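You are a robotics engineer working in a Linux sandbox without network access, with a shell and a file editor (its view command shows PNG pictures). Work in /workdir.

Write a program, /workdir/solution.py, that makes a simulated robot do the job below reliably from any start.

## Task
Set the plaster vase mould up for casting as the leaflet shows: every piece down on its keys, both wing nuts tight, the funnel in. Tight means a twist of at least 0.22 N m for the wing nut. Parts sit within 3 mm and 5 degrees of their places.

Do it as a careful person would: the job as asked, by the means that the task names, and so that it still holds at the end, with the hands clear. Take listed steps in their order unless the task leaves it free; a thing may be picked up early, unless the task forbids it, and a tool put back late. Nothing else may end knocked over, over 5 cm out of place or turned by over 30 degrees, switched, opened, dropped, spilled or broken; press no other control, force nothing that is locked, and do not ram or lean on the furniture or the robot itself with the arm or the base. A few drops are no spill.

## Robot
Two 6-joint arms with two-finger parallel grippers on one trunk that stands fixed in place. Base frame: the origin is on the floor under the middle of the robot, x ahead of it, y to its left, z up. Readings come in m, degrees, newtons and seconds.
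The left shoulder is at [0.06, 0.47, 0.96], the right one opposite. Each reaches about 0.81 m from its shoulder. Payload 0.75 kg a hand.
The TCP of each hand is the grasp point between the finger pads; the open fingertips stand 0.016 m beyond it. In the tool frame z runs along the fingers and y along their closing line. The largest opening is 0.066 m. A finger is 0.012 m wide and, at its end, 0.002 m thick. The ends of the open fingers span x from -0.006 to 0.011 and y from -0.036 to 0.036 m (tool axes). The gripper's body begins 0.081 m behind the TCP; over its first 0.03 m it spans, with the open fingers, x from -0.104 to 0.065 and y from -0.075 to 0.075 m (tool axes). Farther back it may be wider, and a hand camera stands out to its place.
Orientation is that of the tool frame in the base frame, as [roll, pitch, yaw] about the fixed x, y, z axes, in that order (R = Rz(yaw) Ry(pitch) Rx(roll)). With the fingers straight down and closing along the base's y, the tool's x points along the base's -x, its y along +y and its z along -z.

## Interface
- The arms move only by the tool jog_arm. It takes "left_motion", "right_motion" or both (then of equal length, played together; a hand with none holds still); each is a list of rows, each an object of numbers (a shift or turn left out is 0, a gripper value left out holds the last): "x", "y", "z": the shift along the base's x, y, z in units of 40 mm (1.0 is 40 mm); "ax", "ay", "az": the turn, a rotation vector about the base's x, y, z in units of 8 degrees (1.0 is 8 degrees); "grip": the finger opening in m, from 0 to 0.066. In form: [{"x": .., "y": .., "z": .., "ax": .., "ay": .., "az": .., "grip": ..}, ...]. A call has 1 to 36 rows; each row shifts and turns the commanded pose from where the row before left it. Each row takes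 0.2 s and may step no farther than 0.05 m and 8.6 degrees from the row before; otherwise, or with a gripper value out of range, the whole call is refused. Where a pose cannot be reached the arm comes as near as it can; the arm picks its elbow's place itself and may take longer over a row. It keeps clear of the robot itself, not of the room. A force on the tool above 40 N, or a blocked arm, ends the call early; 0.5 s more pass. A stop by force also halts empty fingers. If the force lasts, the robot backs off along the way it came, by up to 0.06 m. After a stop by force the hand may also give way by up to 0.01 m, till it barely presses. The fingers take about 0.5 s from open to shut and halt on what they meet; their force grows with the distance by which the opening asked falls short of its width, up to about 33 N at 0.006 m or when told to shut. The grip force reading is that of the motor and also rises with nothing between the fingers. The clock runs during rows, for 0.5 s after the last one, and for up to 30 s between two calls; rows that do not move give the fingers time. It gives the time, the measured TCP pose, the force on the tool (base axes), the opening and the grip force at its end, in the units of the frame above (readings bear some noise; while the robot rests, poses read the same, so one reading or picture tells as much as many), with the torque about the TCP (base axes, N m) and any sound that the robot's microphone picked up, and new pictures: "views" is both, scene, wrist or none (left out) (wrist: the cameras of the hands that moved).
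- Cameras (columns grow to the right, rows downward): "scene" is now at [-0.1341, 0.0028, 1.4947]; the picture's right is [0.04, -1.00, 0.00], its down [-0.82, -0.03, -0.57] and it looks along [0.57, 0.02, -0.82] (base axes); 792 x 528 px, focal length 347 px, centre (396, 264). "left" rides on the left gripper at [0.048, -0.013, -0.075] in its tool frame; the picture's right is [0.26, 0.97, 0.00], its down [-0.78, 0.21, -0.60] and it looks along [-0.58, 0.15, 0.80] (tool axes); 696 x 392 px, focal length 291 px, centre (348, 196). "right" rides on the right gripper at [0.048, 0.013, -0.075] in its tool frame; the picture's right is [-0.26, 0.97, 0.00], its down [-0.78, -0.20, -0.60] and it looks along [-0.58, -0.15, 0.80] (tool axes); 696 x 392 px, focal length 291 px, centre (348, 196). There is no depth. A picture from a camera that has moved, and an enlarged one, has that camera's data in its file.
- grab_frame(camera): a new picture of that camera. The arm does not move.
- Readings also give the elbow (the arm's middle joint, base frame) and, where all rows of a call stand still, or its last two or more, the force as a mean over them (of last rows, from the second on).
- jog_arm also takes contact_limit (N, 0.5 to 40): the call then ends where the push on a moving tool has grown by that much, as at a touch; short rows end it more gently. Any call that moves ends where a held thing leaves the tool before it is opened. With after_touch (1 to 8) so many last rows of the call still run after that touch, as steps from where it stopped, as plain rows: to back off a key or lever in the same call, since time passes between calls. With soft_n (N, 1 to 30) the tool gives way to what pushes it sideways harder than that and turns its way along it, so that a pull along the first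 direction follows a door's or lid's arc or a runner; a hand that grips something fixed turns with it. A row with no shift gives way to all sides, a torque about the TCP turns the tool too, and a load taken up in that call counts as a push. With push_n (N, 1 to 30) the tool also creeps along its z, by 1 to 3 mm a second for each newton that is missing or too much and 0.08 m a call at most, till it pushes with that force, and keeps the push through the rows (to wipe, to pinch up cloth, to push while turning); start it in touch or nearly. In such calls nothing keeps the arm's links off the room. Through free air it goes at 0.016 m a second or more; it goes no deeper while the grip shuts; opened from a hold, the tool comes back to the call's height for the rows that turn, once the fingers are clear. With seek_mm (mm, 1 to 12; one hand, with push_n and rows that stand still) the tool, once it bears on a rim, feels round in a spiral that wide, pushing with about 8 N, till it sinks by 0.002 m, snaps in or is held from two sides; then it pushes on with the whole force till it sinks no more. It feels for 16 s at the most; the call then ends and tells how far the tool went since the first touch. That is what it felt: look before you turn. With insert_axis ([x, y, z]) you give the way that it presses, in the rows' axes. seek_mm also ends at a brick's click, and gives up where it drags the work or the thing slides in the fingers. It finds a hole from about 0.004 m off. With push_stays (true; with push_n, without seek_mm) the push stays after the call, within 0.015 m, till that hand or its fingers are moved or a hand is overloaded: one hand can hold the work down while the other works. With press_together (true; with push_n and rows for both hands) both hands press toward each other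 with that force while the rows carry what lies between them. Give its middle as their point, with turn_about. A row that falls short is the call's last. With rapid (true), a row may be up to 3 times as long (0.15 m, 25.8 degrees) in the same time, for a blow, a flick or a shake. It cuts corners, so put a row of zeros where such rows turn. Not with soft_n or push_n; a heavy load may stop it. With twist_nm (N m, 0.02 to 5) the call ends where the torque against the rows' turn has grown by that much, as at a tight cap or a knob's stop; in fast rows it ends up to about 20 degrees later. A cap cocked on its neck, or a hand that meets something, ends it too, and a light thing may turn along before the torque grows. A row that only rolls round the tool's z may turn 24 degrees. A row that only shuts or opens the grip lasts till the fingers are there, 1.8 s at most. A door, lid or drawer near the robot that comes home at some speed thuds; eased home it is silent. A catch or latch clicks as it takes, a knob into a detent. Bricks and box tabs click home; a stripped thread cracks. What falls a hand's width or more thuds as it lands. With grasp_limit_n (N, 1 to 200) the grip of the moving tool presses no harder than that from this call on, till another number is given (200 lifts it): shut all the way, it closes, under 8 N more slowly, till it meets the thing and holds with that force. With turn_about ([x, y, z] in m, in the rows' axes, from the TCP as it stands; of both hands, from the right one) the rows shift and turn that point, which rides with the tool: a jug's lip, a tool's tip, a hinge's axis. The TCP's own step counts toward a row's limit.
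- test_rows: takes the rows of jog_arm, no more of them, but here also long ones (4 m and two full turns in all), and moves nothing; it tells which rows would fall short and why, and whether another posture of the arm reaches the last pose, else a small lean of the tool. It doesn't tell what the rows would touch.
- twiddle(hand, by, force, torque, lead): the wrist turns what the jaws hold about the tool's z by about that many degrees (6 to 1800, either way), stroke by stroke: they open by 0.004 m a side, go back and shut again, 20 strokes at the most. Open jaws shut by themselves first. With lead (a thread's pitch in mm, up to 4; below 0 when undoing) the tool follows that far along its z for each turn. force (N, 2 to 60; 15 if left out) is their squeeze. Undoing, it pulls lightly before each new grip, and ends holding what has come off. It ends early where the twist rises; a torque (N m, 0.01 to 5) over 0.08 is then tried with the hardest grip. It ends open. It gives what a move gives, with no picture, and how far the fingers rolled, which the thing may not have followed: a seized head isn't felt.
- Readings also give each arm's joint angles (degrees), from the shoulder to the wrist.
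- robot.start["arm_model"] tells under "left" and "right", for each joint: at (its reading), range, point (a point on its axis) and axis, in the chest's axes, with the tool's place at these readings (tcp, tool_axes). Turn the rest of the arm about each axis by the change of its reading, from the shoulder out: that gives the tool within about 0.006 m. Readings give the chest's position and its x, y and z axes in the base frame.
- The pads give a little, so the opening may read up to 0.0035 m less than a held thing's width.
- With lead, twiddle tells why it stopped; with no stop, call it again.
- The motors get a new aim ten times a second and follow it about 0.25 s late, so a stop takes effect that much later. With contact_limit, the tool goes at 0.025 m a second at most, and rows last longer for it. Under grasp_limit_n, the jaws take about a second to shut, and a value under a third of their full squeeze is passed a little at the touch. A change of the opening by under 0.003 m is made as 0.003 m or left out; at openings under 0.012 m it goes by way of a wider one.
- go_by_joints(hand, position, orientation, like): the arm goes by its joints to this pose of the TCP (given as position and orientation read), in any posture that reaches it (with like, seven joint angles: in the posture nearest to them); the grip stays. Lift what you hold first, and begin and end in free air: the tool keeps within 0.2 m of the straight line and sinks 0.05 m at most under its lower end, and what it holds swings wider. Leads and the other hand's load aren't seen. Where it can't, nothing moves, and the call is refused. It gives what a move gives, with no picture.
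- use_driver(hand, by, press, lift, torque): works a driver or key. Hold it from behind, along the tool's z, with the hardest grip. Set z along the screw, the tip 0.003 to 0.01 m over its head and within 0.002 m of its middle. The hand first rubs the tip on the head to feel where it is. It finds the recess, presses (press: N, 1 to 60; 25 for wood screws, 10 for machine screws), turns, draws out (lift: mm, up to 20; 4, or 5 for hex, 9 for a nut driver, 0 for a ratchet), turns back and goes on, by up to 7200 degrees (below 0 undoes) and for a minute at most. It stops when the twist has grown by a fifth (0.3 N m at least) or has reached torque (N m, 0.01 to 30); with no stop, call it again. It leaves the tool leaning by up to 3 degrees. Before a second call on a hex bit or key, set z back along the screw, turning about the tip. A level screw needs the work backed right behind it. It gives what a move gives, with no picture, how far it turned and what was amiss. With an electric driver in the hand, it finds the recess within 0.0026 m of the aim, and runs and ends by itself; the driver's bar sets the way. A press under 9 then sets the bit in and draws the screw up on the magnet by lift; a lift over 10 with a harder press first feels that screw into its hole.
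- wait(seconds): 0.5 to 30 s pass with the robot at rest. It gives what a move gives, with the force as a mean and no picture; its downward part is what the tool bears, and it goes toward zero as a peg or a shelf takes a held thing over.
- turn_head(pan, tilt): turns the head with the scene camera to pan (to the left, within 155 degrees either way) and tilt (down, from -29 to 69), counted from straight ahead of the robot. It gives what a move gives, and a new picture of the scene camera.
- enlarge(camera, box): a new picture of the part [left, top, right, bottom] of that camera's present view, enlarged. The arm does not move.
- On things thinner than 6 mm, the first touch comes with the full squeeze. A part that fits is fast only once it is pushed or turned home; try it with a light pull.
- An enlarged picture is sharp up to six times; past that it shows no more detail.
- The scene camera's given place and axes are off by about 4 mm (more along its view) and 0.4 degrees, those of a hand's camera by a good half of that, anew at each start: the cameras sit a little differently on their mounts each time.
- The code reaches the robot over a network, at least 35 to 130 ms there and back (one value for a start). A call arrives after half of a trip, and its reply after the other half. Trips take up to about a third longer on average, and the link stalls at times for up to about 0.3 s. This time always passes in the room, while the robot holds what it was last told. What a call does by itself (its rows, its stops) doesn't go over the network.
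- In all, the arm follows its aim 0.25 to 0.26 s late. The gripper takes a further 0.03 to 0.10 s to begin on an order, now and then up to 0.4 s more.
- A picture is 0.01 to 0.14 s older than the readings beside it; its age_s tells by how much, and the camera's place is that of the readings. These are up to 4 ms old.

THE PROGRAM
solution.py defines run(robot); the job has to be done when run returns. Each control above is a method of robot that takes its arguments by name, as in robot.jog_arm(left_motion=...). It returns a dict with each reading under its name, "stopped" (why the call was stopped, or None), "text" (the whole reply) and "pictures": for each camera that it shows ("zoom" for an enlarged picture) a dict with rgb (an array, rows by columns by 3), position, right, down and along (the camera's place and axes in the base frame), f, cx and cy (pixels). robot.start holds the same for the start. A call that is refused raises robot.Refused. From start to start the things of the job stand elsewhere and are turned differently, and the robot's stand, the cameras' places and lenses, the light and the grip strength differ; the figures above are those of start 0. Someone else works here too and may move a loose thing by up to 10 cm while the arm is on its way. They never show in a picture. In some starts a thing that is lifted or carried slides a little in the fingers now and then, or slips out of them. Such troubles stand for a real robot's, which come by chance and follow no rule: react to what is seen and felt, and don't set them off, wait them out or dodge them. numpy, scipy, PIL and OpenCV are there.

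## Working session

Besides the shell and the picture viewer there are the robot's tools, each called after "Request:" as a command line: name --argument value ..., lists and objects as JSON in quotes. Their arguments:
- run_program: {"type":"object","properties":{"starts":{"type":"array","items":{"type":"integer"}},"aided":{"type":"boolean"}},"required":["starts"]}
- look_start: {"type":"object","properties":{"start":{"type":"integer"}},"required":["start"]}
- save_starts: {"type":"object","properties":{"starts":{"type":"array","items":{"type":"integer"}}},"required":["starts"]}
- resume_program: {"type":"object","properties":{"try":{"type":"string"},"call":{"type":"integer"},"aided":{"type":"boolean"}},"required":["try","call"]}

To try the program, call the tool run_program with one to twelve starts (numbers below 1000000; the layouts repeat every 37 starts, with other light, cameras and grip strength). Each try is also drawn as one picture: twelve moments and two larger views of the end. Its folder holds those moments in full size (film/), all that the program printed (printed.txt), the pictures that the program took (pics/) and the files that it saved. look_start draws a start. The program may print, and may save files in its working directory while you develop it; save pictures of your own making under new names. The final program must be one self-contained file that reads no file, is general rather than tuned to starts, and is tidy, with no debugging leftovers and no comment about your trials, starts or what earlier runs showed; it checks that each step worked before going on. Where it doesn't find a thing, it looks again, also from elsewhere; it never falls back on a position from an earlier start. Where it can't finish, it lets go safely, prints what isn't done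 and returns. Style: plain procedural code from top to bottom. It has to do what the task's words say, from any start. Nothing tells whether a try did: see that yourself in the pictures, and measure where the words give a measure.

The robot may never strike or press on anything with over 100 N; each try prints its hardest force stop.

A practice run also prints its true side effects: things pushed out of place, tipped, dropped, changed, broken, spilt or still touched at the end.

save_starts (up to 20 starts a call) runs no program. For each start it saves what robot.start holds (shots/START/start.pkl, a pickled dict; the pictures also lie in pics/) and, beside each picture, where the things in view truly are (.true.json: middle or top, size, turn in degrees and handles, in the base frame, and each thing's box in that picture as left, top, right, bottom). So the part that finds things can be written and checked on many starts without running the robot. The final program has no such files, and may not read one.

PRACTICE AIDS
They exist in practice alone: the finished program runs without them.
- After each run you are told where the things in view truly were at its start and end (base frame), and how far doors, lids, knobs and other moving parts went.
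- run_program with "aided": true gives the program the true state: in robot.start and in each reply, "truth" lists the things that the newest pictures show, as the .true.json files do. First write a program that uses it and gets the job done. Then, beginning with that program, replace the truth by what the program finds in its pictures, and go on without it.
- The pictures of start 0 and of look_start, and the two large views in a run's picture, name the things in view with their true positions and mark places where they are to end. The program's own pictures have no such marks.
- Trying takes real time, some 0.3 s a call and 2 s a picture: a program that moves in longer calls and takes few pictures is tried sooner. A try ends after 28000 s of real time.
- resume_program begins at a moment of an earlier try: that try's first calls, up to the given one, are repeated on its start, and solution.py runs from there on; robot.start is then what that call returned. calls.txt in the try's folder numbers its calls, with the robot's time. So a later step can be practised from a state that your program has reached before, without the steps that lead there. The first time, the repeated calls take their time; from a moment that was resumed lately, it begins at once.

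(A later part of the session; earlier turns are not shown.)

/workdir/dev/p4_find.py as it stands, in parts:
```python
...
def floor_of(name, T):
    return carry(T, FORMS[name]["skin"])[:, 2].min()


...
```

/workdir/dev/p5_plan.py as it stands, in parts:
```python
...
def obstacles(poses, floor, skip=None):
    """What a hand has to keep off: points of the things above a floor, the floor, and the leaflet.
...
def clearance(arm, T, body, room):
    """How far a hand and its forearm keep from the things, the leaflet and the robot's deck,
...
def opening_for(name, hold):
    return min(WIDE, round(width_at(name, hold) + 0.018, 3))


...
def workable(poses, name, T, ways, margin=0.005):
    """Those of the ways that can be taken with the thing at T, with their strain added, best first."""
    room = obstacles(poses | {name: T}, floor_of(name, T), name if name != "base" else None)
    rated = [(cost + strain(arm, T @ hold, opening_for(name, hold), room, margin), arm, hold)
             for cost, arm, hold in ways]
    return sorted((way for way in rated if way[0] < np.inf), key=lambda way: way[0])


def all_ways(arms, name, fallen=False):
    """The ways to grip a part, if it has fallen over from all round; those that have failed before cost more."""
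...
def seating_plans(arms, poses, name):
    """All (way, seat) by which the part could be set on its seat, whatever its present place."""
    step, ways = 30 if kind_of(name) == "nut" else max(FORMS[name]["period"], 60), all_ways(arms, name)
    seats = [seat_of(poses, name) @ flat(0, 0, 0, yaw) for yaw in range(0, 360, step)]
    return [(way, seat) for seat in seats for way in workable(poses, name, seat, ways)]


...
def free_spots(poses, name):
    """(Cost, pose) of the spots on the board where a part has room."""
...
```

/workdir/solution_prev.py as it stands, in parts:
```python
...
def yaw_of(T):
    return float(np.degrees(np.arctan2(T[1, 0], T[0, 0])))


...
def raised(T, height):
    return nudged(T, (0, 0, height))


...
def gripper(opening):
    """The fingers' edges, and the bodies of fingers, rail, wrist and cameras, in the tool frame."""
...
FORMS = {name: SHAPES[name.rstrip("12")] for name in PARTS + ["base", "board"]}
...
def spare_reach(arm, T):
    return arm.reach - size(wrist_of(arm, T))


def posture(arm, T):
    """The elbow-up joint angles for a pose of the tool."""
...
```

```bash
cd /workdir/dev; cat p5_plan.py
```

```text
# ---------------------------------------------------------------- planning
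# A hold is the tool's pose in the frame of the thing it grips; a way is (cost, arm, hold).

SEATS = {"foot": (0, 14), "blue": (28, 32), "pink": (28, 68), "top": (0, 104), "bar": (0, 120),
         "nut": (ROD_X, 132), "funnel": (0, 108)}
GRIPS = {  # the pinch's height, its offsets along the thing, and the hand's yaws
    "foot": [(11, range(-40, 41, 10), (0, 180))], "top": [(10, range(-40, 41, 10), (0, 180))],
    "blue": [(25, (-10, 0, 10), (0, 180))], "pink": [(25, (-10, 0, 10), (0, 180))],
    "bar": [(8.5, range(-40, 41, 20), (0, 180))], "funnel": [(47, [0], range(0, 360, 30))],
    "nut": [(7.5, [0], (0, 180, 20, 200, -20, 160)), (14, [0], (90, 270))]}
FALLEN_GRIPS = {"blue": [(18, [0], (0, 180)), (18, (-22, 22), (90, 270))], "funnel": [(47, [0], (0, 180))]}
FALLEN_GRIPS["pink"] = FALLEN_GRIPS["blue"]
PINCH = pose((0.0035, 0, 0.013))
FERRY_COST = {"funnel": 3}  # it topples easily


def near(one, two, distance):
    return size(one[:3, 3] - two[:3, 3]) < distance


def seat_of(poses, name):
    """Where a part belongs. Of two like parts the left one takes the left seat, if both are free."""
    x, z = SEATS[kind_of(name)]
    if name == "funnel" and on_mould(poses, "top") and on_mould(poses, "bar"):
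        return flat(*(poses["top"][:2, 3] + poses["bar"][:2, 3]) / 2, poses["base"][2, 3] + z * MM)
    seats = [poses["base"] @ flat(0, 0, 0, yaw) @ pose((x * MM, 0, z * MM)) for yaw in (0, 180)]
    twins = [poses[other] for other in poses if other != name and kind_of(other) == kind_of(name)]
    for seat, other in (seats, seats[::-1]):
        if near(poses[name], seat, 0.03) or any(near(twin, other, 0.03) for twin in twins):
            return seat
    leftmost = all(poses[name][1, 3] >= twin[1, 3] for twin in twins)
    return (max if leftmost else min)(seats, key=lambda seat: seat[1, 3])


def foresee(poses, base, name):
    """The poses as they will be when this part's turn comes."""
    poses = poses | {"base": base}
    return poses | {other: seat_of(poses, other) for other in PARTS[:PARTS.index(name)] if other in poses}


def obstacles(poses, floor, skip=None):
    """What a hand has to keep off: points of the things above a floor, the floor, and the leaflet.
    The room under the bar's ends can't be reached from above, so it counts as taken."""
    points = np.vstack([carry(raised(T, -drop), FORMS[name]["skin"]) for name, T in poses.items()
                        if name in FORMS and name != skip for drop in ((0, 0.04, 0.08) if name == "bar" else [0])])
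    return SimpleNamespace(points=points[points[:, 2] > floor + 0.003], floor=floor,
                           leaflet=inv(leaflet_frame(poses["board"])))


def loaded(opening, name, hold):
    """The bodies of the gripper and of the thing that it holds, in the tool frame."""
    hand, thing = gripper(opening), FORMS[name]
    return {"solids": hand["solids"] + [planes @ hold for planes in thing["solids"]],
            "corners": np.vstack([hand["corners"], carry(inv(hold), thing["corners"])])}


def clearance(arm, T, body, room):
    """How far a hand and its forearm keep from the things, the leaflet and the robot's deck,
    and how far from the floor."""
    own, forearm, corners = carry(inv(T), room.points), wrist_of(arm, T), carry(T, body["corners"])
    gaps = [(planes[:, :3] @ own.T + planes[:, 3:]).max(axis=0).min(initial=1) for planes in body["solids"]]
    along = np.clip((room.points - arm.shoulder) @ forearm / (forearm @ forearm), 0, 1)
    gaps.append(np.linalg.norm(room.points - arm.shoulder - np.outer(along, forearm), axis=1).min(initial=1) - 0.04)
    x, y, z = carry(room.leaflet, corners).T
    gaps.append(np.maximum(0.02 + 0.56 * np.maximum(z, 0.08) - x, np.abs(y) - 0.3).min())
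    gaps.append(np.maximum(corners[:, 0] - 0.19, corners[:, 2] - 0.84).min())
    return min(gaps), corners[:, 2].min() - room.floor


def width_at(name, hold):
    return float(np.ptp(carry(inv(hold), FORMS[name]["corners"])[:, 1]))


def opening_for(name, hold):
    return min(WIDE, round(width_at(name, hold) + 0.018, 3))


def strain(arm, T, opening, room, margin):
    """The cost of a pose of the tool; infinite if it can't be taken with that margin."""
    spare = min(spare_reach(arm, T), spare_reach(arm, raised(T, 0.03)))
    if spare < 2 * margin - 0.004 or T[2, 2] > 30 * (0.005 - margin) - 0.55:
        return np.inf
    free, height = clearance(arm, T, gripper(opening), room)
    if free < margin or height < margin - 0.0045:
        return np.inf
    angles = posture(arm, T)
    if np.any(np.abs(angles - arm.limits.mean(axis=1)) > np.ptp(arm.limits, axis=1) / 2 - 2000 * margin) \
            or angles[4] < 3000 * margin:
        return np.inf
    return max(0, 0.02 - spare) / 0.005 + max(0, 0.014 - free) / 0.003 + (angles[5] / 150) ** 4


def workable(poses, name, T, ways, margin=0.005):
    """Those of the ways that can be taken with the thing at T, with their strain added, best first."""
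    room = obstacles(poses | {name: T}, floor_of(name, T), name if name != "base" else None)
    rated = [(cost + strain(arm, T @ hold, opening_for(name, hold), room, margin), arm, hold)
             for cost, arm, hold in ways]
    return sorted((way for way in rated if way[0] < np.inf), key=lambda way: way[0])


def all_ways(arms, name, fallen=False):
    """The ways to grip a part, if it has fallen over from all round; those that have failed before cost more."""
    grips, leans = (FALLEN_GRIPS, range(-180, 180, 10)) if fallen else (GRIPS, range(-40, 41, 10))
    ways = []
    for height, offsets, yaws in grips[kind_of(name)]:
        for x, yaw, lean, arm in itertools.product(offsets, yaws, leans, arms):
            hold = flat(0, 0, height * MM, yaw) @ upright((x * MM, 0, 0), 0, lean) @ inv(PINCH)
            failures = sum(part == name and np.allclose(hold, other) for part, other in arm.shunned)
            ways.append(((lean / 20) ** 2 + (x / 25) ** 2 + (name != "funnel") * (yaw % 180 > 0) + failures, arm, hold))
    return ways


def seating_plans(arms, poses, name):
    """All (way, seat) by which the part could be set on its seat, whatever its present place."""
    step, ways = 30 if kind_of(name) == "nut" else max(FORMS[name]["period"], 60), all_ways(arms, name)
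    seats = [seat_of(poses, name) @ flat(0, 0, 0, yaw) for yaw in range(0, 360, step)]
    return [(way, seat) for seat in seats for way in workable(poses, name, seat, ways)]


def best_plan(poses, name, T, plans):
    """The cheapest of the (way, goal) plans by which the part can be picked up at T, or None."""
    best = {}
    for way, goal in sorted(plans, key=lambda plan: -plan[0][0]):
        best[way[1].name, id(way[2])] = way, goal
    ways = workable(poses, name, T, [way for way, _ in best.values()])
    return (ways[0], best[ways[0][1].name, id(ways[0][2])][1]) if ways else None


def on_board(poses, name, T):
    """How far the thing's corners keep inside the board's edges."""
    corners = carry(inv(poses["board"]) @ T, FORMS[name]["corners"])
    return (FORMS["board"]["dims"][:2] / 2 - np.abs(corners[:, :2])).min()


def ring_place(poses):
    return tuple(carry(poses["board"], (0.2, 0, 0))[:2] / MM), (30, 30), 0


def lane(poses, target):
    """The footprints that the base sweeps on its way to the target."""
    shift, turn = gap(target, poses["base"])
    return [footprint("base", nudged(poses["base"], share * shift, share * turn), 0.012)
            for share in np.linspace(0, 1, 5)]


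def in_lane(name, T, places):
    return any(overlap(footprint(name, T), place) for place in places)


def free_spots(poses, name):
    """(Cost, pose) of the spots on the board where a part has room."""
    taken = [footprint(other, T) for other, T in poses.items() if other in FORMS and other not in (name, "board")]
    taken.append(ring_place(poses))
    spots, yaws = [], range(0, 360, 90 if name == "funnel" else 45)
    for x, y, yaw in itertools.product(np.arange(-0.36, 0.37, 0.02), np.arange(-0.14, 0.15, 0.02), yaws):
        T = poses["board"] @ flat(x, y, BOARD - TABLE, yaw)
        inside = on_board(poses, name, T)
        if inside > 0.005 and not near(T, poses[name], 0.02):
            crowded = [any(overlap(footprint(name, T, margin), place) for place in taken) for margin in (0.012, 0.03)]
            if not crowded[0]:
                spots.append((0.2 * size(T[:3, 3] - poses[name][:3, 3]) + 0.04 * crowded[1] + 0.02 * (inside < 0.015), T))
    return spots


def ferry_plan(arms, poses, name, ways, target, places):
    """A (way, goal) that takes a part to a free spot, off the given places, from which it can be seated
    with the base at its target; or else to one from which the other hand can take it on."""
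    future = foresee(poses, target, name)
    plans, spots = seating_plans(arms, future, name), free_spots(poses, name)
    setters = [arm for arm in arms if any(way[1] is arm for way, _ in plans)]
    takers = [arm for arm in setters if not any(way[1] is arm for way in ways)]
    for direct in (True, False):
        hands, found = setters if direct else takers, []
        ranked = [(cost + max(0.54, min(size(T[:2, 3] - arm.shoulder[:2]) for arm in hands)), T) for cost, T in spots
                  if hands and min(size(T[:2, 3] - way[1].shoulder[:2]) for way in ways) < 0.68
                  and not (direct and in_lane(name, T, places))]
        for rank, T in sorted(ranked, key=lambda spot: spot[0])[:500]:
            onward = workable(poses, name, T, ways[:24])
            then = onward and (best_plan(future, name, T, plans) if direct
                               else workable(poses, name, T, all_ways(takers, name)))
            if then:
                found.append((rank + 0.01 * (onward[0][0] + then[0][0]), onward[0], T))
            if len(found) == 12:
                break
        if found:
            return min(found, key=lambda plan: plan[0])[1:]
    return None


def righting_plan(arms, poses, name):
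    """A (part, way, goal) that stands a fallen part on a free spot, or else lays it so that it can be stood up next."""
    ways = all_ways(arms, name, True)
    firsts, lasts = workable(poses, name, poses[name], ways), [way for way in ways if way[2][2, 2] < -0.6]
    spots = sorted(free_spots(poses, name), key=lambda spot: spot[0])
    for rest in [UPRIGHT] + lying(name):
        fitting, plans = [way for way in firsts if (rest @ way[2])[2, 2] < -0.55], []
        for _, spot in spots[:1200] if fitting else []:
            onward = workable(poses, name, spot @ rest, fitting)
            then = onward and (onward if rest is UPRIGHT else workable(poses, name, spot @ rest, lasts))
            if then:
                plans.append((onward[0][0] + then[0][0], name, onward[0], spot @ rest))
            if len(plans) == 24:
                break
        if plans:
            return min(plans, key=lambda plan: plan[0])[1:]
    return None


def clearing_plan(arms, poses, name, target):
    """A (part, way, goal) that ferries this part, or else a neighbour that is in the hand's way."""
    loose = [part for part in PARTS if part in poses and (part == name or not on_mould(poses, part))]
    for part in sorted(loose, key=lambda part: size(poses[part][:3, 3] - poses[name][:3, 3]))[:4]:
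        places, without = lane(poses, target), {other: T for other, T in poses.items() if other != part}
        if part != name:
            places.append(footprint(name, poses[name], 0.08))
            before, after = (workable(scene, name, poses[name], all_ways(arms, name)) for scene in (poses, without))
            if len(after) == len(before):
                continue
        ways = workable(poses, part, poses[part], all_ways(arms, part))
        plan = ways and ferry_plan(arms, poses, part, ways, target, places)
        if plan:
            return part, *plan
    return None


def hooks(arms, poses, name):
    """For a top that lies too far off for any hold: the ways to set shut fingers into its hole, best first."""
    T = poses[name]
    if name != "top" or min(size(T[:2, 3] - arm.shoulder[:2]) for arm in arms) < 0.59:
        return []
    ways = [((lean / 20) ** 2, arm, upright((0, 0, 0.012), yaw, lean) @ inv(PINCH))
            for arm, yaw, lean in itertools.product(arms, range(0, 360, 20), range(-35, 36, 5))]
    return workable(poses, name, T, ways)


def base_margin(arms, poses, T):
    """The reach to spare, with the fingers straight down, over the rods of a base at T; and, leaning a little,
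    over the seats of the halves."""
    halves = [poses[name][1, 3] for name in PARTS[1:5] if name in poses] or [0.0]
    setter = arms[0] if np.mean(halves) >= 0 else arms[1]
    rods = [max(spare_reach(arm, upright(point, 0)) for arm in arms) - 0.014
            for point in carry(T, box((-ROD_X, ROD_X), [0], [165]) * MM)]
    seats = [spare_reach(setter, upright(point, 0)) + 0.025 for point in carry(T, box((-28, 28), [0], [130]) * MM)]
    return min(rods + seats)


def seating_cost(arms, poses, target, name):
    """What it costs to seat a part from where it is, with the base at a target; None if it can't be done."""
    future = foresee(poses, target, name)
    plan = best_plan(future, name, poses[name], seating_plans(arms, future, name))
    return plan and plan[0][0]


def base_target(arms, poses):
    """The place on the board where the arms can work on the base and least has to be ferried for it."""
    now, options, parts = poses["base"], [], [name for name in PARTS if name in poses]
    for x, y, turn in itertools.product(np.arange(0.28, 0.5, 0.01), np.arange(-0.14, 0.15, 0.01), range(-90, 91, 10)):
        T = flat(x, y, BOARD, yaw_of(now) + turn)
        inside = on_board(poses, "base", T)
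        if inside > -0.03:
            cost = 400 * max(0, 0.012 - base_margin(arms, poses, T)) + 200 * max(0, 0.003 - inside)
            options.append((cost + 5 * size(T[:3, 3] - now[:3, 3]) + abs(turn) / 30, T))
    rated, shortlist = [], []
    for cost, T in sorted(options, key=lambda option: option[0])[:400]:
        places = lane(poses, T)
        blockers = [name for name in parts if in_lane(name, poses[name], places)]
        cost += 100 * any(overlap(ring_place(poses), place) for place in places)
        rated.append((cost + sum(FERRY_COST.get(name, 1) for name in blockers), T, blockers))
    for cost, T, blockers in sorted(rated, key=lambda option: option[0]):
        if len(shortlist) < 5 and not any(near(T, other, 0.025) and size(gap(T, other)[1]) < 15 for _, other in shortlist):
            costs = {name: seating_cost(arms, poses, T, name) for name in parts if name not in blockers}
            cost += sum(1.5 * FERRY_COST.get(name, 1) if c is None else 0.15 * c for name, c in costs.items())
            shortlist.append((cost, T))
    return min(shortlist, key=lambda option: option[0])[1]


def rod_plan(arms, poses, target):
    """A way for each arm to grip a rod, and a goal toward the target that both can draw the base to."""
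    shift, turn = gap(target, poses["base"])
    for along, round_ in ((1, 1), (1, 0.5), (0.5, 0.5), (1, 0.25), (0.5, 0.25), (0.25, 0.25), (1, 0), (0.5, 0), (0, 0.15)):
        goal, pairs = nudged(poses["base"], along * shift, round_ * turn), []
        if max(size(along * shift) / 0.008, size(round_ * turn) / 4) < 1 or along != round_ and \
                any(in_lane(name, poses[name], lane(poses, goal)) for name in PARTS if name in poses):
            continue
        for end in (1, -1):
            choices = []
            for arm in arms:
                holds = [upright((end * arm.side * ROD_X * MM, 0, 0.07), yaw, lean) @ pose((-0.003, 0, -0.004))
                         for yaw in range(0, 360, 15) for lean in (35, 45, 55)]
                ways = [(5 * hold[2, 2] + 5, arm, hold) for hold in holds]
                choices.append(workable(poses, "base", goal, workable(poses, "base", poses["base"], ways)))
            pairs += [(left, right) for left, right in itertools.product(*choices)
                      if all(size(carry(left[2] - right[2], -back * Z)) > 0.2 for back in (0.1, 0.2))]
        if pairs:
            return min(pairs, key=lambda pair: pair[0][0] + pair[1][0]), goal
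    return None


def to_clear(arms, poses, target):
    """The parts that lie in the base's way, and the others that could not be seated from where they are."""
    parts, places = [name for name in PARTS if name in poses], lane(poses, target)
    blockers = [name for name in parts if target is not poses["base"] and in_lane(name, poses[name], places)]
    return blockers, (name for name in parts if name not in blockers and seating_cost(arms, poses, target, name) is None)
```

```bash
cd /workdir/dev; cat t_plan.py | head -60; head -30 tools.py; ls ../runs/027_start12 | tr '\n' ' ' | cut -c1-900
```

```text
import os; os.environ['OMP_NUM_THREADS']='1'; os.environ['OPENBLAS_NUM_THREADS']='1'
exec(open('/workdir/dev/tools.py').read())
def desc(way):
    c,arm,h=way; return f"{arm.name[0]}{c:.0f}"
def layout(s):
    """0..11: the real ones; above: mixed at random from them"""
    if s<12: return start_truth(s)
    rng=np.random.default_rng(s); L=[start_truth(k) for k in range(12)]; rel=lambda k,n:inv(L[k]['board'])@L[k][n]
    B=flat(rng.uniform(.42,.495),rng.uniform(-.08,.115),TABLE,-90+rng.normal()*.7); P={'board':B}
    for n in PARTS[1:5]: P[n]=B@rel(0,n)
    for n in ['base','foot','bar','top','funnel','nut1','nut2']:
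        while True:
            T=B@rel(rng.integers(12),n); j=.02 if n=='base' else .03
            if n!='base' or rng.random()<.4: T=nudged(T,np.r_[rng.normal(size=2)*j,0],(0,0,rng.normal()*(40 if n in('base','bar') else 90)))
            if min(size(T[:2,3]-(.06,y)) for y in(.47,-.47))<.68 and over_board(B,T[:3,3],.0) and not any(overlap(footprint(n,T,.012),footprint(o,P[o])) for o in P if o!='board') and not overlap(footprint(n,T),ring_place(P)): break
        P[n]=T
    return P
def simulate(s,P):
    st=pickle.load(open(f'/workdir/shots/{s%12}/start.pkl','rb')); arms=[new_arm(st,h) for h in('left','right')]
    P0=dict(P); log=[]; t0=time.time(); ok=True; job=SimpleNamespace(arms=arms,poses=P,done=set(),tight=set(),target=None,reply={'time_s':0},turned={},line_ups=0,idle={}); rng=np.random.default_rng(s)
    g=globals(); n=[0]
    def pick(job,arm,name,hold): arm.held,arm.hold=name,hold; log.append(f'{name}.{arm.name[0]}'); return True
    def put_down(job,arm,goal): P[arm.held]=nudged(goal,np.r_[rng.normal(size=2)*.0015,0]); arm.held=None; log[-1]='F:'+log[-1]; n[0]+=1; return True
    def put_on(job,arm,seat): log[-1]+=f'{np.degrees(np.arccos(-arm.hold[2,2])):.0f}'; job.done.add(arm.held); return True
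    def release(job,arm): arm.held=None
    def slide_base(job,ways,goal): P['base']=nudged(goal,np.r_[rng.normal(size=2)*.003,0],(0,0,rng.normal()*2)); log.append(f'S{goal[:2,3].round(2)}{yaw_of(goal):.0f}'); return True
    def draw_in(job,arm,name,hold): w=(arm.shoulder-P[name][:3,3])*(1,1,0); P[name]=nudged(P[name],w*(1-.57/size(w))); log.append(f'D:{name}{np.degrees(np.arccos(-hold[2,2])):.0f}'); return True
    g.update(draw_in=draw_in,pick=pick,put_down=put_down,put_on=put_on,release=release,slide_base=slide_base); P1=None
    for it in range(26):
        left=[p for p in PARTS if p not in job.done]
        if job.done and P1 is None: P1=dict(P)
        if not left: break
        if not next_move(job,left[0]): log.append('STUCK '+left[0]); break
    ok=not left
    print(s,'ok' if ok else 'FAIL',round(time.time()-t0),'s',n[0],'ferries',' '.join(log),flush=True)
    return plan_view(P0,str(s),[(n+'*',T) for n,T in (P1 or P).items() if not near(T,P0[n],.001)]),ok
if __name__=='__main__':
    ss=[int(a) for a in sys.argv[1:]] or range(12)
    grid([simulate(s,layout(s))[0] for s in ss],3,f'/tmp/plans{ss[0]}.png')
import sys,json,pickle,glob,time
sys.path.insert(0,'/workdir/dev')
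from sheet import sheet
from PIL import Image
for _f in sorted(glob.glob('/workdir/dev/p[0-9]_*.py')): exec(compile(open(_f).read(),_f,'exec'))
np.set_printoptions(precision=4,suppress=True,linewidth=170)
def loadpic(path):
    c=json.load(open(path+'.json')); c['rgb']=np.array(Image.open(path+'.png').convert('RGB')); return c
def overlay(view,poses,names,forms,scale=1):
    im=cv2.resize(view['rgb'],None,fx=scale,fy=scale,interpolation=cv2.INTER_CUBIC).clip(0,255).astype('uint8')
    for n in names:
        own,px,nr,d=visible_edges(view,poses,n,forms)
        for p in px: cv2.circle(im,tuple(((p+.5)*scale*16-8).astype(int)),12,(255,0,0),-1,cv2.LINE_AA,4)
    return im
def tpose(t):
    return flat(t['centre'][0],t['centre'][1],t['foot_top_z'][0],t['yaw'])
KIND={'mould clamp base':'base','white mould foot':'foot','blue mould half':'blue','pink mould half':'pink','yellow mould top':'top','wooden clamp bar':'bar','green slip funnel':'funnel','wing nut':'nut','mould ware board':'board'}
def truth(things):
    P={}
    for t in things:
        k=KIND.get(t['name'])
        if k is None: continue
        if k in('blue','pink','nut'): k+='2' if k+'1' in P else '1'
        P[k]=tpose(t)
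    return P
def start_truth(s): return truth(json.load(open(f'/workdir/shots/{s%37}/pics/000_scene.true.json'))['things'])
def read_pose(r,h):
    T=np.eye(4); T[:3,:3]=Rotation.from_euler('xyz',r[h+'_orientation'],degrees=True).as_matrix(); T[:3,3]=r[h+'_position']; return T
def plan_view(P,title='',extra=()):
    im=np.full((330,620,3),255,'uint8'); px=lambda p:(int(310-p[1]*600),int(330-(p[0]-.18)*600))
calls.txt dbg.txt film film.png moves.txt o001_mount.jpg o002_mount.jpg o003_sight.jpg o004_sight.jpg o005_sight.jpg o006_sight.jpg o007_sight.jpg o008_sight.jpg o009_sight.jpg o010_sight.jpg o011_sight.jpg o012_sight.jpg o013_sight.jpg o014_sight.jpg o015_sight.jpg o016_sight.jpg o017_mould.jpg o018_sight.jpg o019_sight.jpg o020_sight.jpg o021_sight.jpg o022_sight.jpg o023_mould.jpg o024_sight.jpg o025_sight.jpg o026_sight.jpg o027_sight.jpg o028_sight.jpg o029_sight.jpg o030_mould.jpg o031_sight.jpg o032_sight.jpg o033_sight.jpg o034_sight.jpg o035_sight.jpg o036_mould.jpg o037_sight.jpg o038_sight.jpg o039_sight.jpg o040_sight.jpg o041_sight.jpg o042_sight.jpg o043_mould.jpg o044_sight.jpg o045_sight.jpg o046_sight.jpg o047_sight.jpg o048_sight.jpg o049_mould.jpg o050_sight.jpg o051_sight.jpg o052_sight.jpg o053_sight.jpg o054_sight.jpg o055_sight.jpg o056_mould.jpg o057_mould.jpg o05
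```

```bash
cd /workdir/dev; cat p3_arm.py
```

```text
# ---------------------------------------------------------------- the arms' kinematics

JOINTS = [0, 1, 3, 4, 5, 6]
PLAY = np.array([0.11, 0.8, 0.36, 0.14, 0.15, 0.15])  # degrees of aim that friction swallows
STILL = np.array([0.04, 0.1, 0.1, 0.1, 0.1, 0.15])  # a joint with less to turn is left to its friction
SAG = np.array([0, -0.9, -0.5, 0, 0.1, 0])  # the aim that bears the arm's weight, before any is learned
OFFSETS = np.array([1, 1, 1.5, 3, 3, 3, 5, 3, 3])  # how far the joints (degrees) and the whole arm (mm) may read wrong
STRETCHED = 22.0  # the elbow's angle with the arm all but straight
WIDE = 0.066


def read_pose(reply, hand):
    T = pose(reply[hand + "_position"])
    T[:3, :3] = Rotation.from_euler("xyz", reply[hand + "_orientation"], degrees=True).as_matrix()
    return T


def new_arm(start, hand):
    """An arm's geometry, from the robot's own model, and what is known of its state."""
    model, chest = start["arm_model"][hand], np.array(start["chest position"])
    points, read = np.array(model["point"])[JOINTS] + chest, read_pose(start, hand)
    tool = pose(model["tcp"] + chest)
    tool[:3, :3] = Rotation.from_matrix(np.array(model["tool_axes"]).T).as_matrix()
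    at = np.array(model["at"])[JOINTS]
    return SimpleNamespace(
        name=hand, side=1 if hand == "left" else -1, points=points, tool=tool, at=at,
        axes=np.array(model["axis"])[JOINTS], limits=np.array(model["range"])[JOINTS],
        shoulder=points[1], hand_length=size(tool[:3, 3] - points[4]),
        reach=size(points[2] - points[1]) + size(points[4] - points[2]),
        told_mount=inv(read) @ camera_pose(start["pictures"][hand]), mount=None,
        read=read, aim=read, angles=at, bias=SAG, doubt=10.0,
        offsets=np.zeros(9), spread=np.diag(OFFSETS ** 2), error=(np.zeros(3), np.zeros(3)), width=start[hand + "_width"], held=None, hold=None, parked=False, shunned=[])


def forward(arm, angles):
    """The tool's pose at these joint angles, and its shift (m) and turn for a degree of each."""
    T, axes, points = np.eye(4), [], []
    for point, axis, change in zip(arm.points, arm.axes, angles - arm.at):
        axes.append(T[:3, :3] @ axis)
        points.append(carry(T, point))
        joint = pose(point, axis * change)
        joint[:3, 3] -= joint[:3, :3] @ point
        T = T @ joint
    T = T @ arm.tool
    return T, np.c_[np.radians(np.cross(axes, T[:3, 3] - np.array(points))), axes].T


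def solve_joints(arm, goal, angles, bounded=True):
    """The joint angles for a pose. Near the end of its reach or of a joint, the tool leans and keeps its place."""
    low, high = arm.limits[:, 0] + 6, arm.limits[:, 1] - 6
    low[2], low[5], high[5] = STRETCHED, -np.inf, np.inf
    weights = np.repeat([10 / MM, 1], 3)
    for _ in range(15):
        T, J = forward(arm, angles)
        J, miss = J * weights[:, None], np.concatenate(gap(goal, T)) * weights
        step = np.linalg.lstsq(J, miss, rcond=1e-7)[0]
        if bounded and np.any((angles + step < low) | (angles + step > high)):
            step = lsq_linear(J, miss, (low - angles, high - angles), method="bvls").x
        angles = angles + step * min(1.0, 25 / (np.abs(step).max() + 1e-9))
        if np.abs(step).max() < 1e-2:
            break
    return angles


def wrist_of(arm, T):
    """From the shoulder to the wrist, for this pose of the tool."""
    return T[:3, 3] - arm.hand_length * T[:3, 2] - arm.shoulder


def spare_reach(arm, T):
    return arm.reach - size(wrist_of(arm, T))


def posture(arm, T):
    """The elbow-up joint angles for a pose of the tool."""
    wrist = wrist_of(arm, T)
    azimuth = np.degrees(np.arctan2(wrist[1], wrist[0]))
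    roll = arm.side * wrap(yaw_of(T) - 180 - azimuth)
    angles = solve_joints(arm, T, np.array([-arm.side * azimuth, 25, 85, 0, 65, roll]))
    angles[5] = wrap(angles[5])
    return angles


def upright(at, yaw, lean=0.0):
    """A pose of the tool with its fingers down; a lean takes the wrist toward the camera's side."""
    return pose(at, (0, 0, yaw)) @ pose(turn=(0, 180 - lean, 0))


def true_pose(arm):
    return nudged(arm.read, *arm.error)


def as_read(arm, T):
    return nudged(T, -arm.error[0], -arm.error[1])


def error_rates(arm, angles):
    """How the tool's error (mm, degrees) follows from the offsets of the joints and of the whole arm."""
    return np.c_[forward(arm, angles)[1] / np.repeat([MM, 1], 3)[:, None], np.eye(6)[:, :3]]


def expected_error(arm, angles):
    error = error_rates(arm, angles) @ arm.offsets
    return error[:3] * MM, error[3:]


def learn_error(arm):
    """Refines the arm's offsets by the error that has just been seen."""
    rates, spread = error_rates(arm, arm.angles), arm.spread + np.diag((0.08 * OFFSETS) ** 2)
    gain = spread @ rates.T @ np.linalg.inv(rates @ spread @ rates.T + np.diag(np.repeat([2.0, 0.7], 3) ** 2))
    arm.offsets = arm.offsets + gain @ (np.r_[arm.error[0] / MM, arm.error[1]] - rates @ arm.offsets)
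    arm.spread = spread - gain @ rates @ spread


# ---------------------------------------------------------------- moving

def note(job, reply):
    """Takes in a reply's readings."""
    job.reply = reply
    for arm in job.arms:
        arm.read, arm.width = read_pose(reply, arm.name), reply[arm.name + "_width"]
        arm.angles = solve_joints(arm, arm.read, np.array(reply[arm.name + "_joint angles"])[JOINTS], False)
    return reply


def rows_of(plans):
    """For each step of the (arm, aims) pairs, a row for each arm; long steps are split."""
    steps = []
    for gaps in zip(*([gap(b, a) for a, b in zip([arm.aim] + aims, aims)] for arm, aims in plans)):
        count = int(max(max(size(shift) / 0.045, size(turn) / 8.3) for shift, turn in gaps)) + 1
        rows = [np.r_[shift / 0.04, turn / 8] / count for shift, turn in gaps]
        steps += [[dict(zip(("x", "y", "z", "ax", "ay", "az"), row.tolist())) for row in rows] for _ in range(count)]
    return steps


def jog(job, plans, grip=None, **options):
    """Plays the aims of (arm, aims) pairs together; tells whether all of it ran."""
    steps = rows_of(plans)
    for row in steps[0] if grip is not None else []:
        row["grip"] = float(grip)
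    for first in range(0, len(steps), 36):
        motions = {arm.name + "_motion": [step[k] for step in steps[first:first + 36]]
                   for k, (arm, _) in enumerate(plans)}
        reply = note(job, job.robot.jog_arm(views="none", **motions, **options))
        ran = not reply["stopped"] and "out of reach" not in reply["text"]
        if reply.get("sound"): dbg("SOUND", reply["sound"], reply["time_s"])  # DBG
        for arm, aims in plans:
            arm.aim, arm.doubt, arm.parked = (aims[-1], arm.doubt, False) if ran else (arm.read, 10.0, False)
        if not ran:
            dbg("STOPPED", reply["time_s"], reply["stopped"], [l for l in reply["text"].split("\n") if "reach" in l])  # DBG
            return False
    return True


def set_grip(job, arms, opening, **options):
    jog(job, [(arm, [arm.aim] * 3) for arm in arms], opening, **options)


def led_aims(arm, path):
    """Aims for a path of joint angles that lead each joint by its play, in the way it turns."""
    aims, turned, way = [], arm.angles, np.zeros(6)
    for angles in path:
        moves = np.abs(angles - turned) > STILL
        way, turned = np.where(moves, np.sign(angles - turned), way), np.where(moves, angles, turned)
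        aims.append(forward(arm, angles + arm.bias + way * PLAY)[0])
    return aims


def follow(job, paths, free=True, **options):
    """Moves (arm, joint path) pairs together. In free air a share of the miss at the end is learned,
    the larger the farther the arm has come."""
    for arm, path in paths:
        arm.doubt += 0.15 + (size(gap(forward(arm, path[-1])[0], arm.read)[0]) / 0.025) ** 2
    before = [arm.angles for arm, _ in paths]  # DBG
    ran = jog(job, [(arm, led_aims(arm, path + path[-1:])) for arm, path in paths], **options)
    for (arm, path), b in zip(paths, before): open("moves.txt", "a").write(f"{job.reply['time_s']} {arm.name[0]} {int(free)} n{len(path)} want {(path[-1] - b).round(2)} miss {(path[-1] - arm.angles).round(2)} bias {arm.bias.round(2)} d {arm.doubt:.1f} mm {(gap(arm.read, forward(arm, path[-1])[0])[0] / MM).round(1)}\n")  # DBG
    if ran and free:
        for arm, path in paths:
            miss = path[-1] - arm.angles
            arm.doubt = arm.doubt / (arm.doubt + 1)
            arm.bias = arm.bias + arm.doubt * miss * min(1.0, 2.5 / (np.abs(miss).max() + 1e-9))
    return ran


def eased(count):
    """Shares of a way, from rest to rest, that take no step longer than one in count."""
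    steps = np.minimum(np.minimum(np.arange(1, count + 3), np.arange(count + 2, 0, -1)), 3)
    return np.cumsum(steps) / steps.sum()


def straight(arm, angles, goal, step=0.012):
    """The joint path from these angles along a straight line to a pose, as the arm reads it."""
    start, path = forward(arm, angles)[0], []
    shift, turn = gap(goal, start)
    for share in eased(int(max(size(shift) / step, size(turn) / 3)) + 1):
        angles = solve_joints(arm, nudged(start, share * shift, share * turn), angles)
        path.append(angles)
    return path


def swept(arm, angles, goal):
    """The joint path on which all joints turn evenly from these angles to those."""
    shares = np.linspace(0, 1, 6)[:, None]
    stations = [forward(arm, between)[0] for between in angles + shares * (goal - angles)]
    gaps = [gap(b, a) for a, b in zip(stations, stations[1:])]
    count = int(5 * max(max(size(shift) / 0.03, size(turn) / 6.5) for shift, turn in gaps)) + 1
    return list(angles + eased(count)[:, None] * (goal - angles))


def shift_by(job, arm, shift, step=0.012, **options):
    return follow(job, [(arm, straight(arm, arm.angles, nudged(arm.read, shift), step))], **options)


def glide(job, arm, goal, step=0.012, **options):
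    """Moves the tool along a straight line to a true pose."""
    return follow(job, [(arm, straight(arm, arm.angles, as_read(arm, goal), step))], **options)


def miss_of(arm, goal, points):
    """How far the worst of these points of the tool is off; its height counts less."""
    off = carry(goal, points) - carry(true_pose(arm), points)
    return max(np.linalg.norm(off[:, :2], axis=1).max(), 0.7 * np.abs(off[:, 2]).max())


def settle(job, arm, goal, points, slack):
    """Corrects the tool till these points of it are within the slack of a true pose."""
    for attempt in range(8):
        dbg("   settle", round(miss_of(arm, goal, points) / MM, 1), *((g * k).round(1) for g, k in zip(gap(goal, true_pose(arm)), (1000, 1))))  # DBG
        if miss_of(arm, goal, points) < slack * max(1, attempt / 4):
            break
        if not glide(job, arm, goal):
            return False
    return miss_of(arm, goal, points) < 2.5 * slack
```

Request:
save_starts --starts '[12,13,14,15,16,17,18,19,20,21,22,23]'

```text
shots/12: start.pkl, pics/000_scene.true.json, pics/000_right.true.json, pics/000_left.true.json
shots/13: start.pkl, pics/000_scene.true.json, pics/000_right.true.json, pics/000_left.true.json
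shots/14: start.pkl, pics/000_scene.true.json, pics/000_right.true.json, pics/000_left.true.json
shots/15: start.pkl, pics/000_scene.true.json, pics/000_right.true.json, pics/000_left.true.json
shots/16: start.pkl, pics/000_scene.true.json, pics/000_right.true.json, pics/000_left.true.json
shots/17: start.pkl, pics/000_scene.true.json, pics/000_right.true.json, pics/000_left.true.json
shots/18: start.pkl, pics/000_scene.true.json, pics/000_right.true.json, pics/000_left.true.json
shots/19: start.pkl, pics/000_scene.true.json, pics/000_right.true.json, pics/000_left.true.json
shots/20: start.pkl, pics/000_scene.true.json, pics/000_right.true.json, pics/000_left.true.json
shots/21: start.pkl, pics/000_scene.true.json, pics/000_right.true.json, pics/000_left.true.json
shots/22: start.pkl, pics/000_scene.true.json, pics/000_right.true.json, pics/000_left.true.json
shots/23: start.pkl, pics/000_scene.true.json, pics/000_right.true.json, pics/000_left.true.json
```

```bash
cd /workdir/dev; cat > /tmp/why.py <<'E'
import os; os.environ['OMP_NUM_THREADS']='1'
exec(open('/workdir/dev/tools.py').read())
def last_state(run):
    fs=sorted(glob.glob(f'/workdir/runs/{run}/state_*.pkl'),key=lambda f:int(f.split('_')[-1][:-4]))
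    return SimpleNamespace(**pickle.load(open(fs[-1],'rb')))
def why(arm,T,opening,room,margin=0.005):
    spare = min(spare_reach(arm, T), spare_reach(arm, raised(T, 0.03)))
    if spare < 2 * margin - 0.004: return f'reach{spare*1000:.0f}'
    if T[2, 2] > 30 * (0.005 - margin) - 0.55: return 'lean'
    free, height = clearance(arm, T, gripper(opening), room)
    if free<margin: return f'free{free*1000:.0f}'
    if height < margin - 0.0045: return 'height'
    angles = posture(arm, T)
    if np.any(np.abs(angles - arm.limits.mean(axis=1)) > np.ptp(arm.limits, axis=1) / 2 - 2000 * margin): return 'limit'
    if angles[4] < 3000 * margin: return 'q5'
    return 'OK'
for run,name in (('027_start12','nut1'),('027_start14','pink1'),('027_start23','pink2')):
    job=last_state(run); P=job.poses; print('==',run,name,{n:(P[n][:3,3].round(3).tolist(),round(yaw_of(P[n]))) for n in P if n in FORMS})
    plans=seating_plans(job.arms,P,name); print('seat plans',len(plans),{(w[1].name,round(np.degrees(np.arccos(-w[2][2,2])))) for w,s in plans})
    ways=workable(P,name,P[name],all_ways(job.arms,name)); print('pick ways',[(w[1].name,round(w[0],1),w[2][:3,3].round(3).tolist()) for w in ways[:5]],len(ways))
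    room=obstacles(P,floor_of(name,P[name]),name)
    import collections
    print(collections.Counter((a.name,why(a,P[name]@h,opening_for(name,h),room)) for c,a,h in all_ways(job.arms,name) if spare_reach(a,P[name]@h)>-0.01).most_common(30))
    print('spots',len(free_spots(P,name)))
E
python3 /tmp/why.py
```

```text
== 027_start12 nut1 {'board': ([0.473, 0.119, 0.75], -89), 'base': ([0.383, 0.129, 0.76], 91), 'foot': ([0.384, 0.129, 0.774], 91), 'blue1': ([0.384, 0.101, 0.792], -89), 'blue2': ([0.383, 0.157, 0.792], 90), 'pink1': ([0.384, 0.102, 0.828], -89), 'pink2': ([0.383, 0.157, 0.828], 90), 'top': ([0.383, 0.13, 0.864], 91), 'funnel': ([0.448, -0.089, 0.76], -16), 'bar': ([0.382, 0.129, 0.88], 91), 'nut1': ([0.304, -0.198, 0.75], 120), 'nut2': ([0.608, 0.136, 0.76], 6)}
seat plans 806 {('right', 20), ('left', 40), ('left', 30), ('left', 20), ('left', 10), ('left', 0), ('right', 40), ('right', 30)}
pick ways [] 0
[(('right', 'free4'), 15), (('right', 'free-2'), 12), (('right', 'free2'), 10), (('right', 'free0'), 9), (('right', 'free1'), 9), (('right', 'free-3'), 3), (('right', 'free5'), 3), (('left', 'reach2'), 2), (('left', 'reach-4'), 2), (('right', 'free-4'), 2), (('left', 'free4'), 2), (('left', 'free-3'), 1), (('left', 'free-1'), 1), (('right', 'free-1'), 1), (('left', 'free-43'), 1), (('right', 'free-43'), 1), (('right', 'free-29'), 1), (('right', 'free-6'), 1), (('left', 'reach6'), 1), (('right', 'free-47'), 1), (('right', 'free-24'), 1), (('right', 'free-12'), 1), (('right', 'free-15'), 1), (('right', 'free-0'), 1)]
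spots 2980
== 027_start14 pink1 {'board': ([0.547, -0.017, 0.75], -90), 'base': ([0.43, 0.018, 0.76], 91), 'foot': ([0.431, 0.018, 0.774], 92), 'blue1': ([0.432, -0.01, 0.792], -89), 'blue2': ([0.429, 0.046, 0.792], 92), 'pink1': ([0.648, 0.164, 0.76], 90), 'pink2': ([0.547, 0.264, 0.76], 0), 'top': ([0.634, -0.304, 0.76], 80), 'funnel': ([0.524, -0.244, 0.76], -24), 'bar': ([0.426, -0.216, 0.76], 90), 'nut1': ([0.529, -0.336, 0.76], 46), 'nut2': ([0.651, -0.2, 0.76], 70)}
seat plans 41 {('right', 20), ('right', 10), ('right', 0), ('left', 40), ('left', 30), ('left', 20), ('left', 10), ('right', 40), ('right', 30)}
pick ways [] 0
[(('left', 'reach-8'), 1), (('left', 'reach-4'), 1), (('left', 'reach-5'), 1), (('left', 'reach-6'), 1), (('left', 'reach-2'), 1), (('left', 'reach-9'), 1)]
spots 1400
== 027_start23 pink2 {'board': ([0.491, -0.07, 0.75], -90), 'foot': ([0.403, -0.004, 0.774], 91), 'blue1': ([0.401, 0.024, 0.792], 91), 'blue2': ([0.403, -0.033, 0.792], -89), 'pink1': ([0.4, 0.025, 0.828], 91), 'pink2': ([0.591, 0.112, 0.76], 91), 'top': ([0.532, -0.378, 0.76], 65), 'funnel': ([0.349, -0.178, 0.76], -5), 'bar': ([0.372, -0.353, 0.76], 90), 'nut1': ([0.451, -0.383, 0.76], 78), 'nut2': ([0.598, -0.26, 0.76], 38), 'base': ([0.402, -0.004, 0.76], 91)}
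seat plans 46 {('right', 20), ('right', 10), ('right', 0), ('left', 40), ('left', 30), ('left', 20), ('left', 10), ('right', 40), ('right', 30)}
pick ways [] 0
[(('left', 'limit'), 13), (('left', 'reach-2'), 1), (('left', 'reach4'), 1), (('left', 'reach3'), 1), (('left', 'reach-0'), 1), (('left', 'reach-11'), 1), (('left', 'reach-5'), 1)]
spots 1564
```

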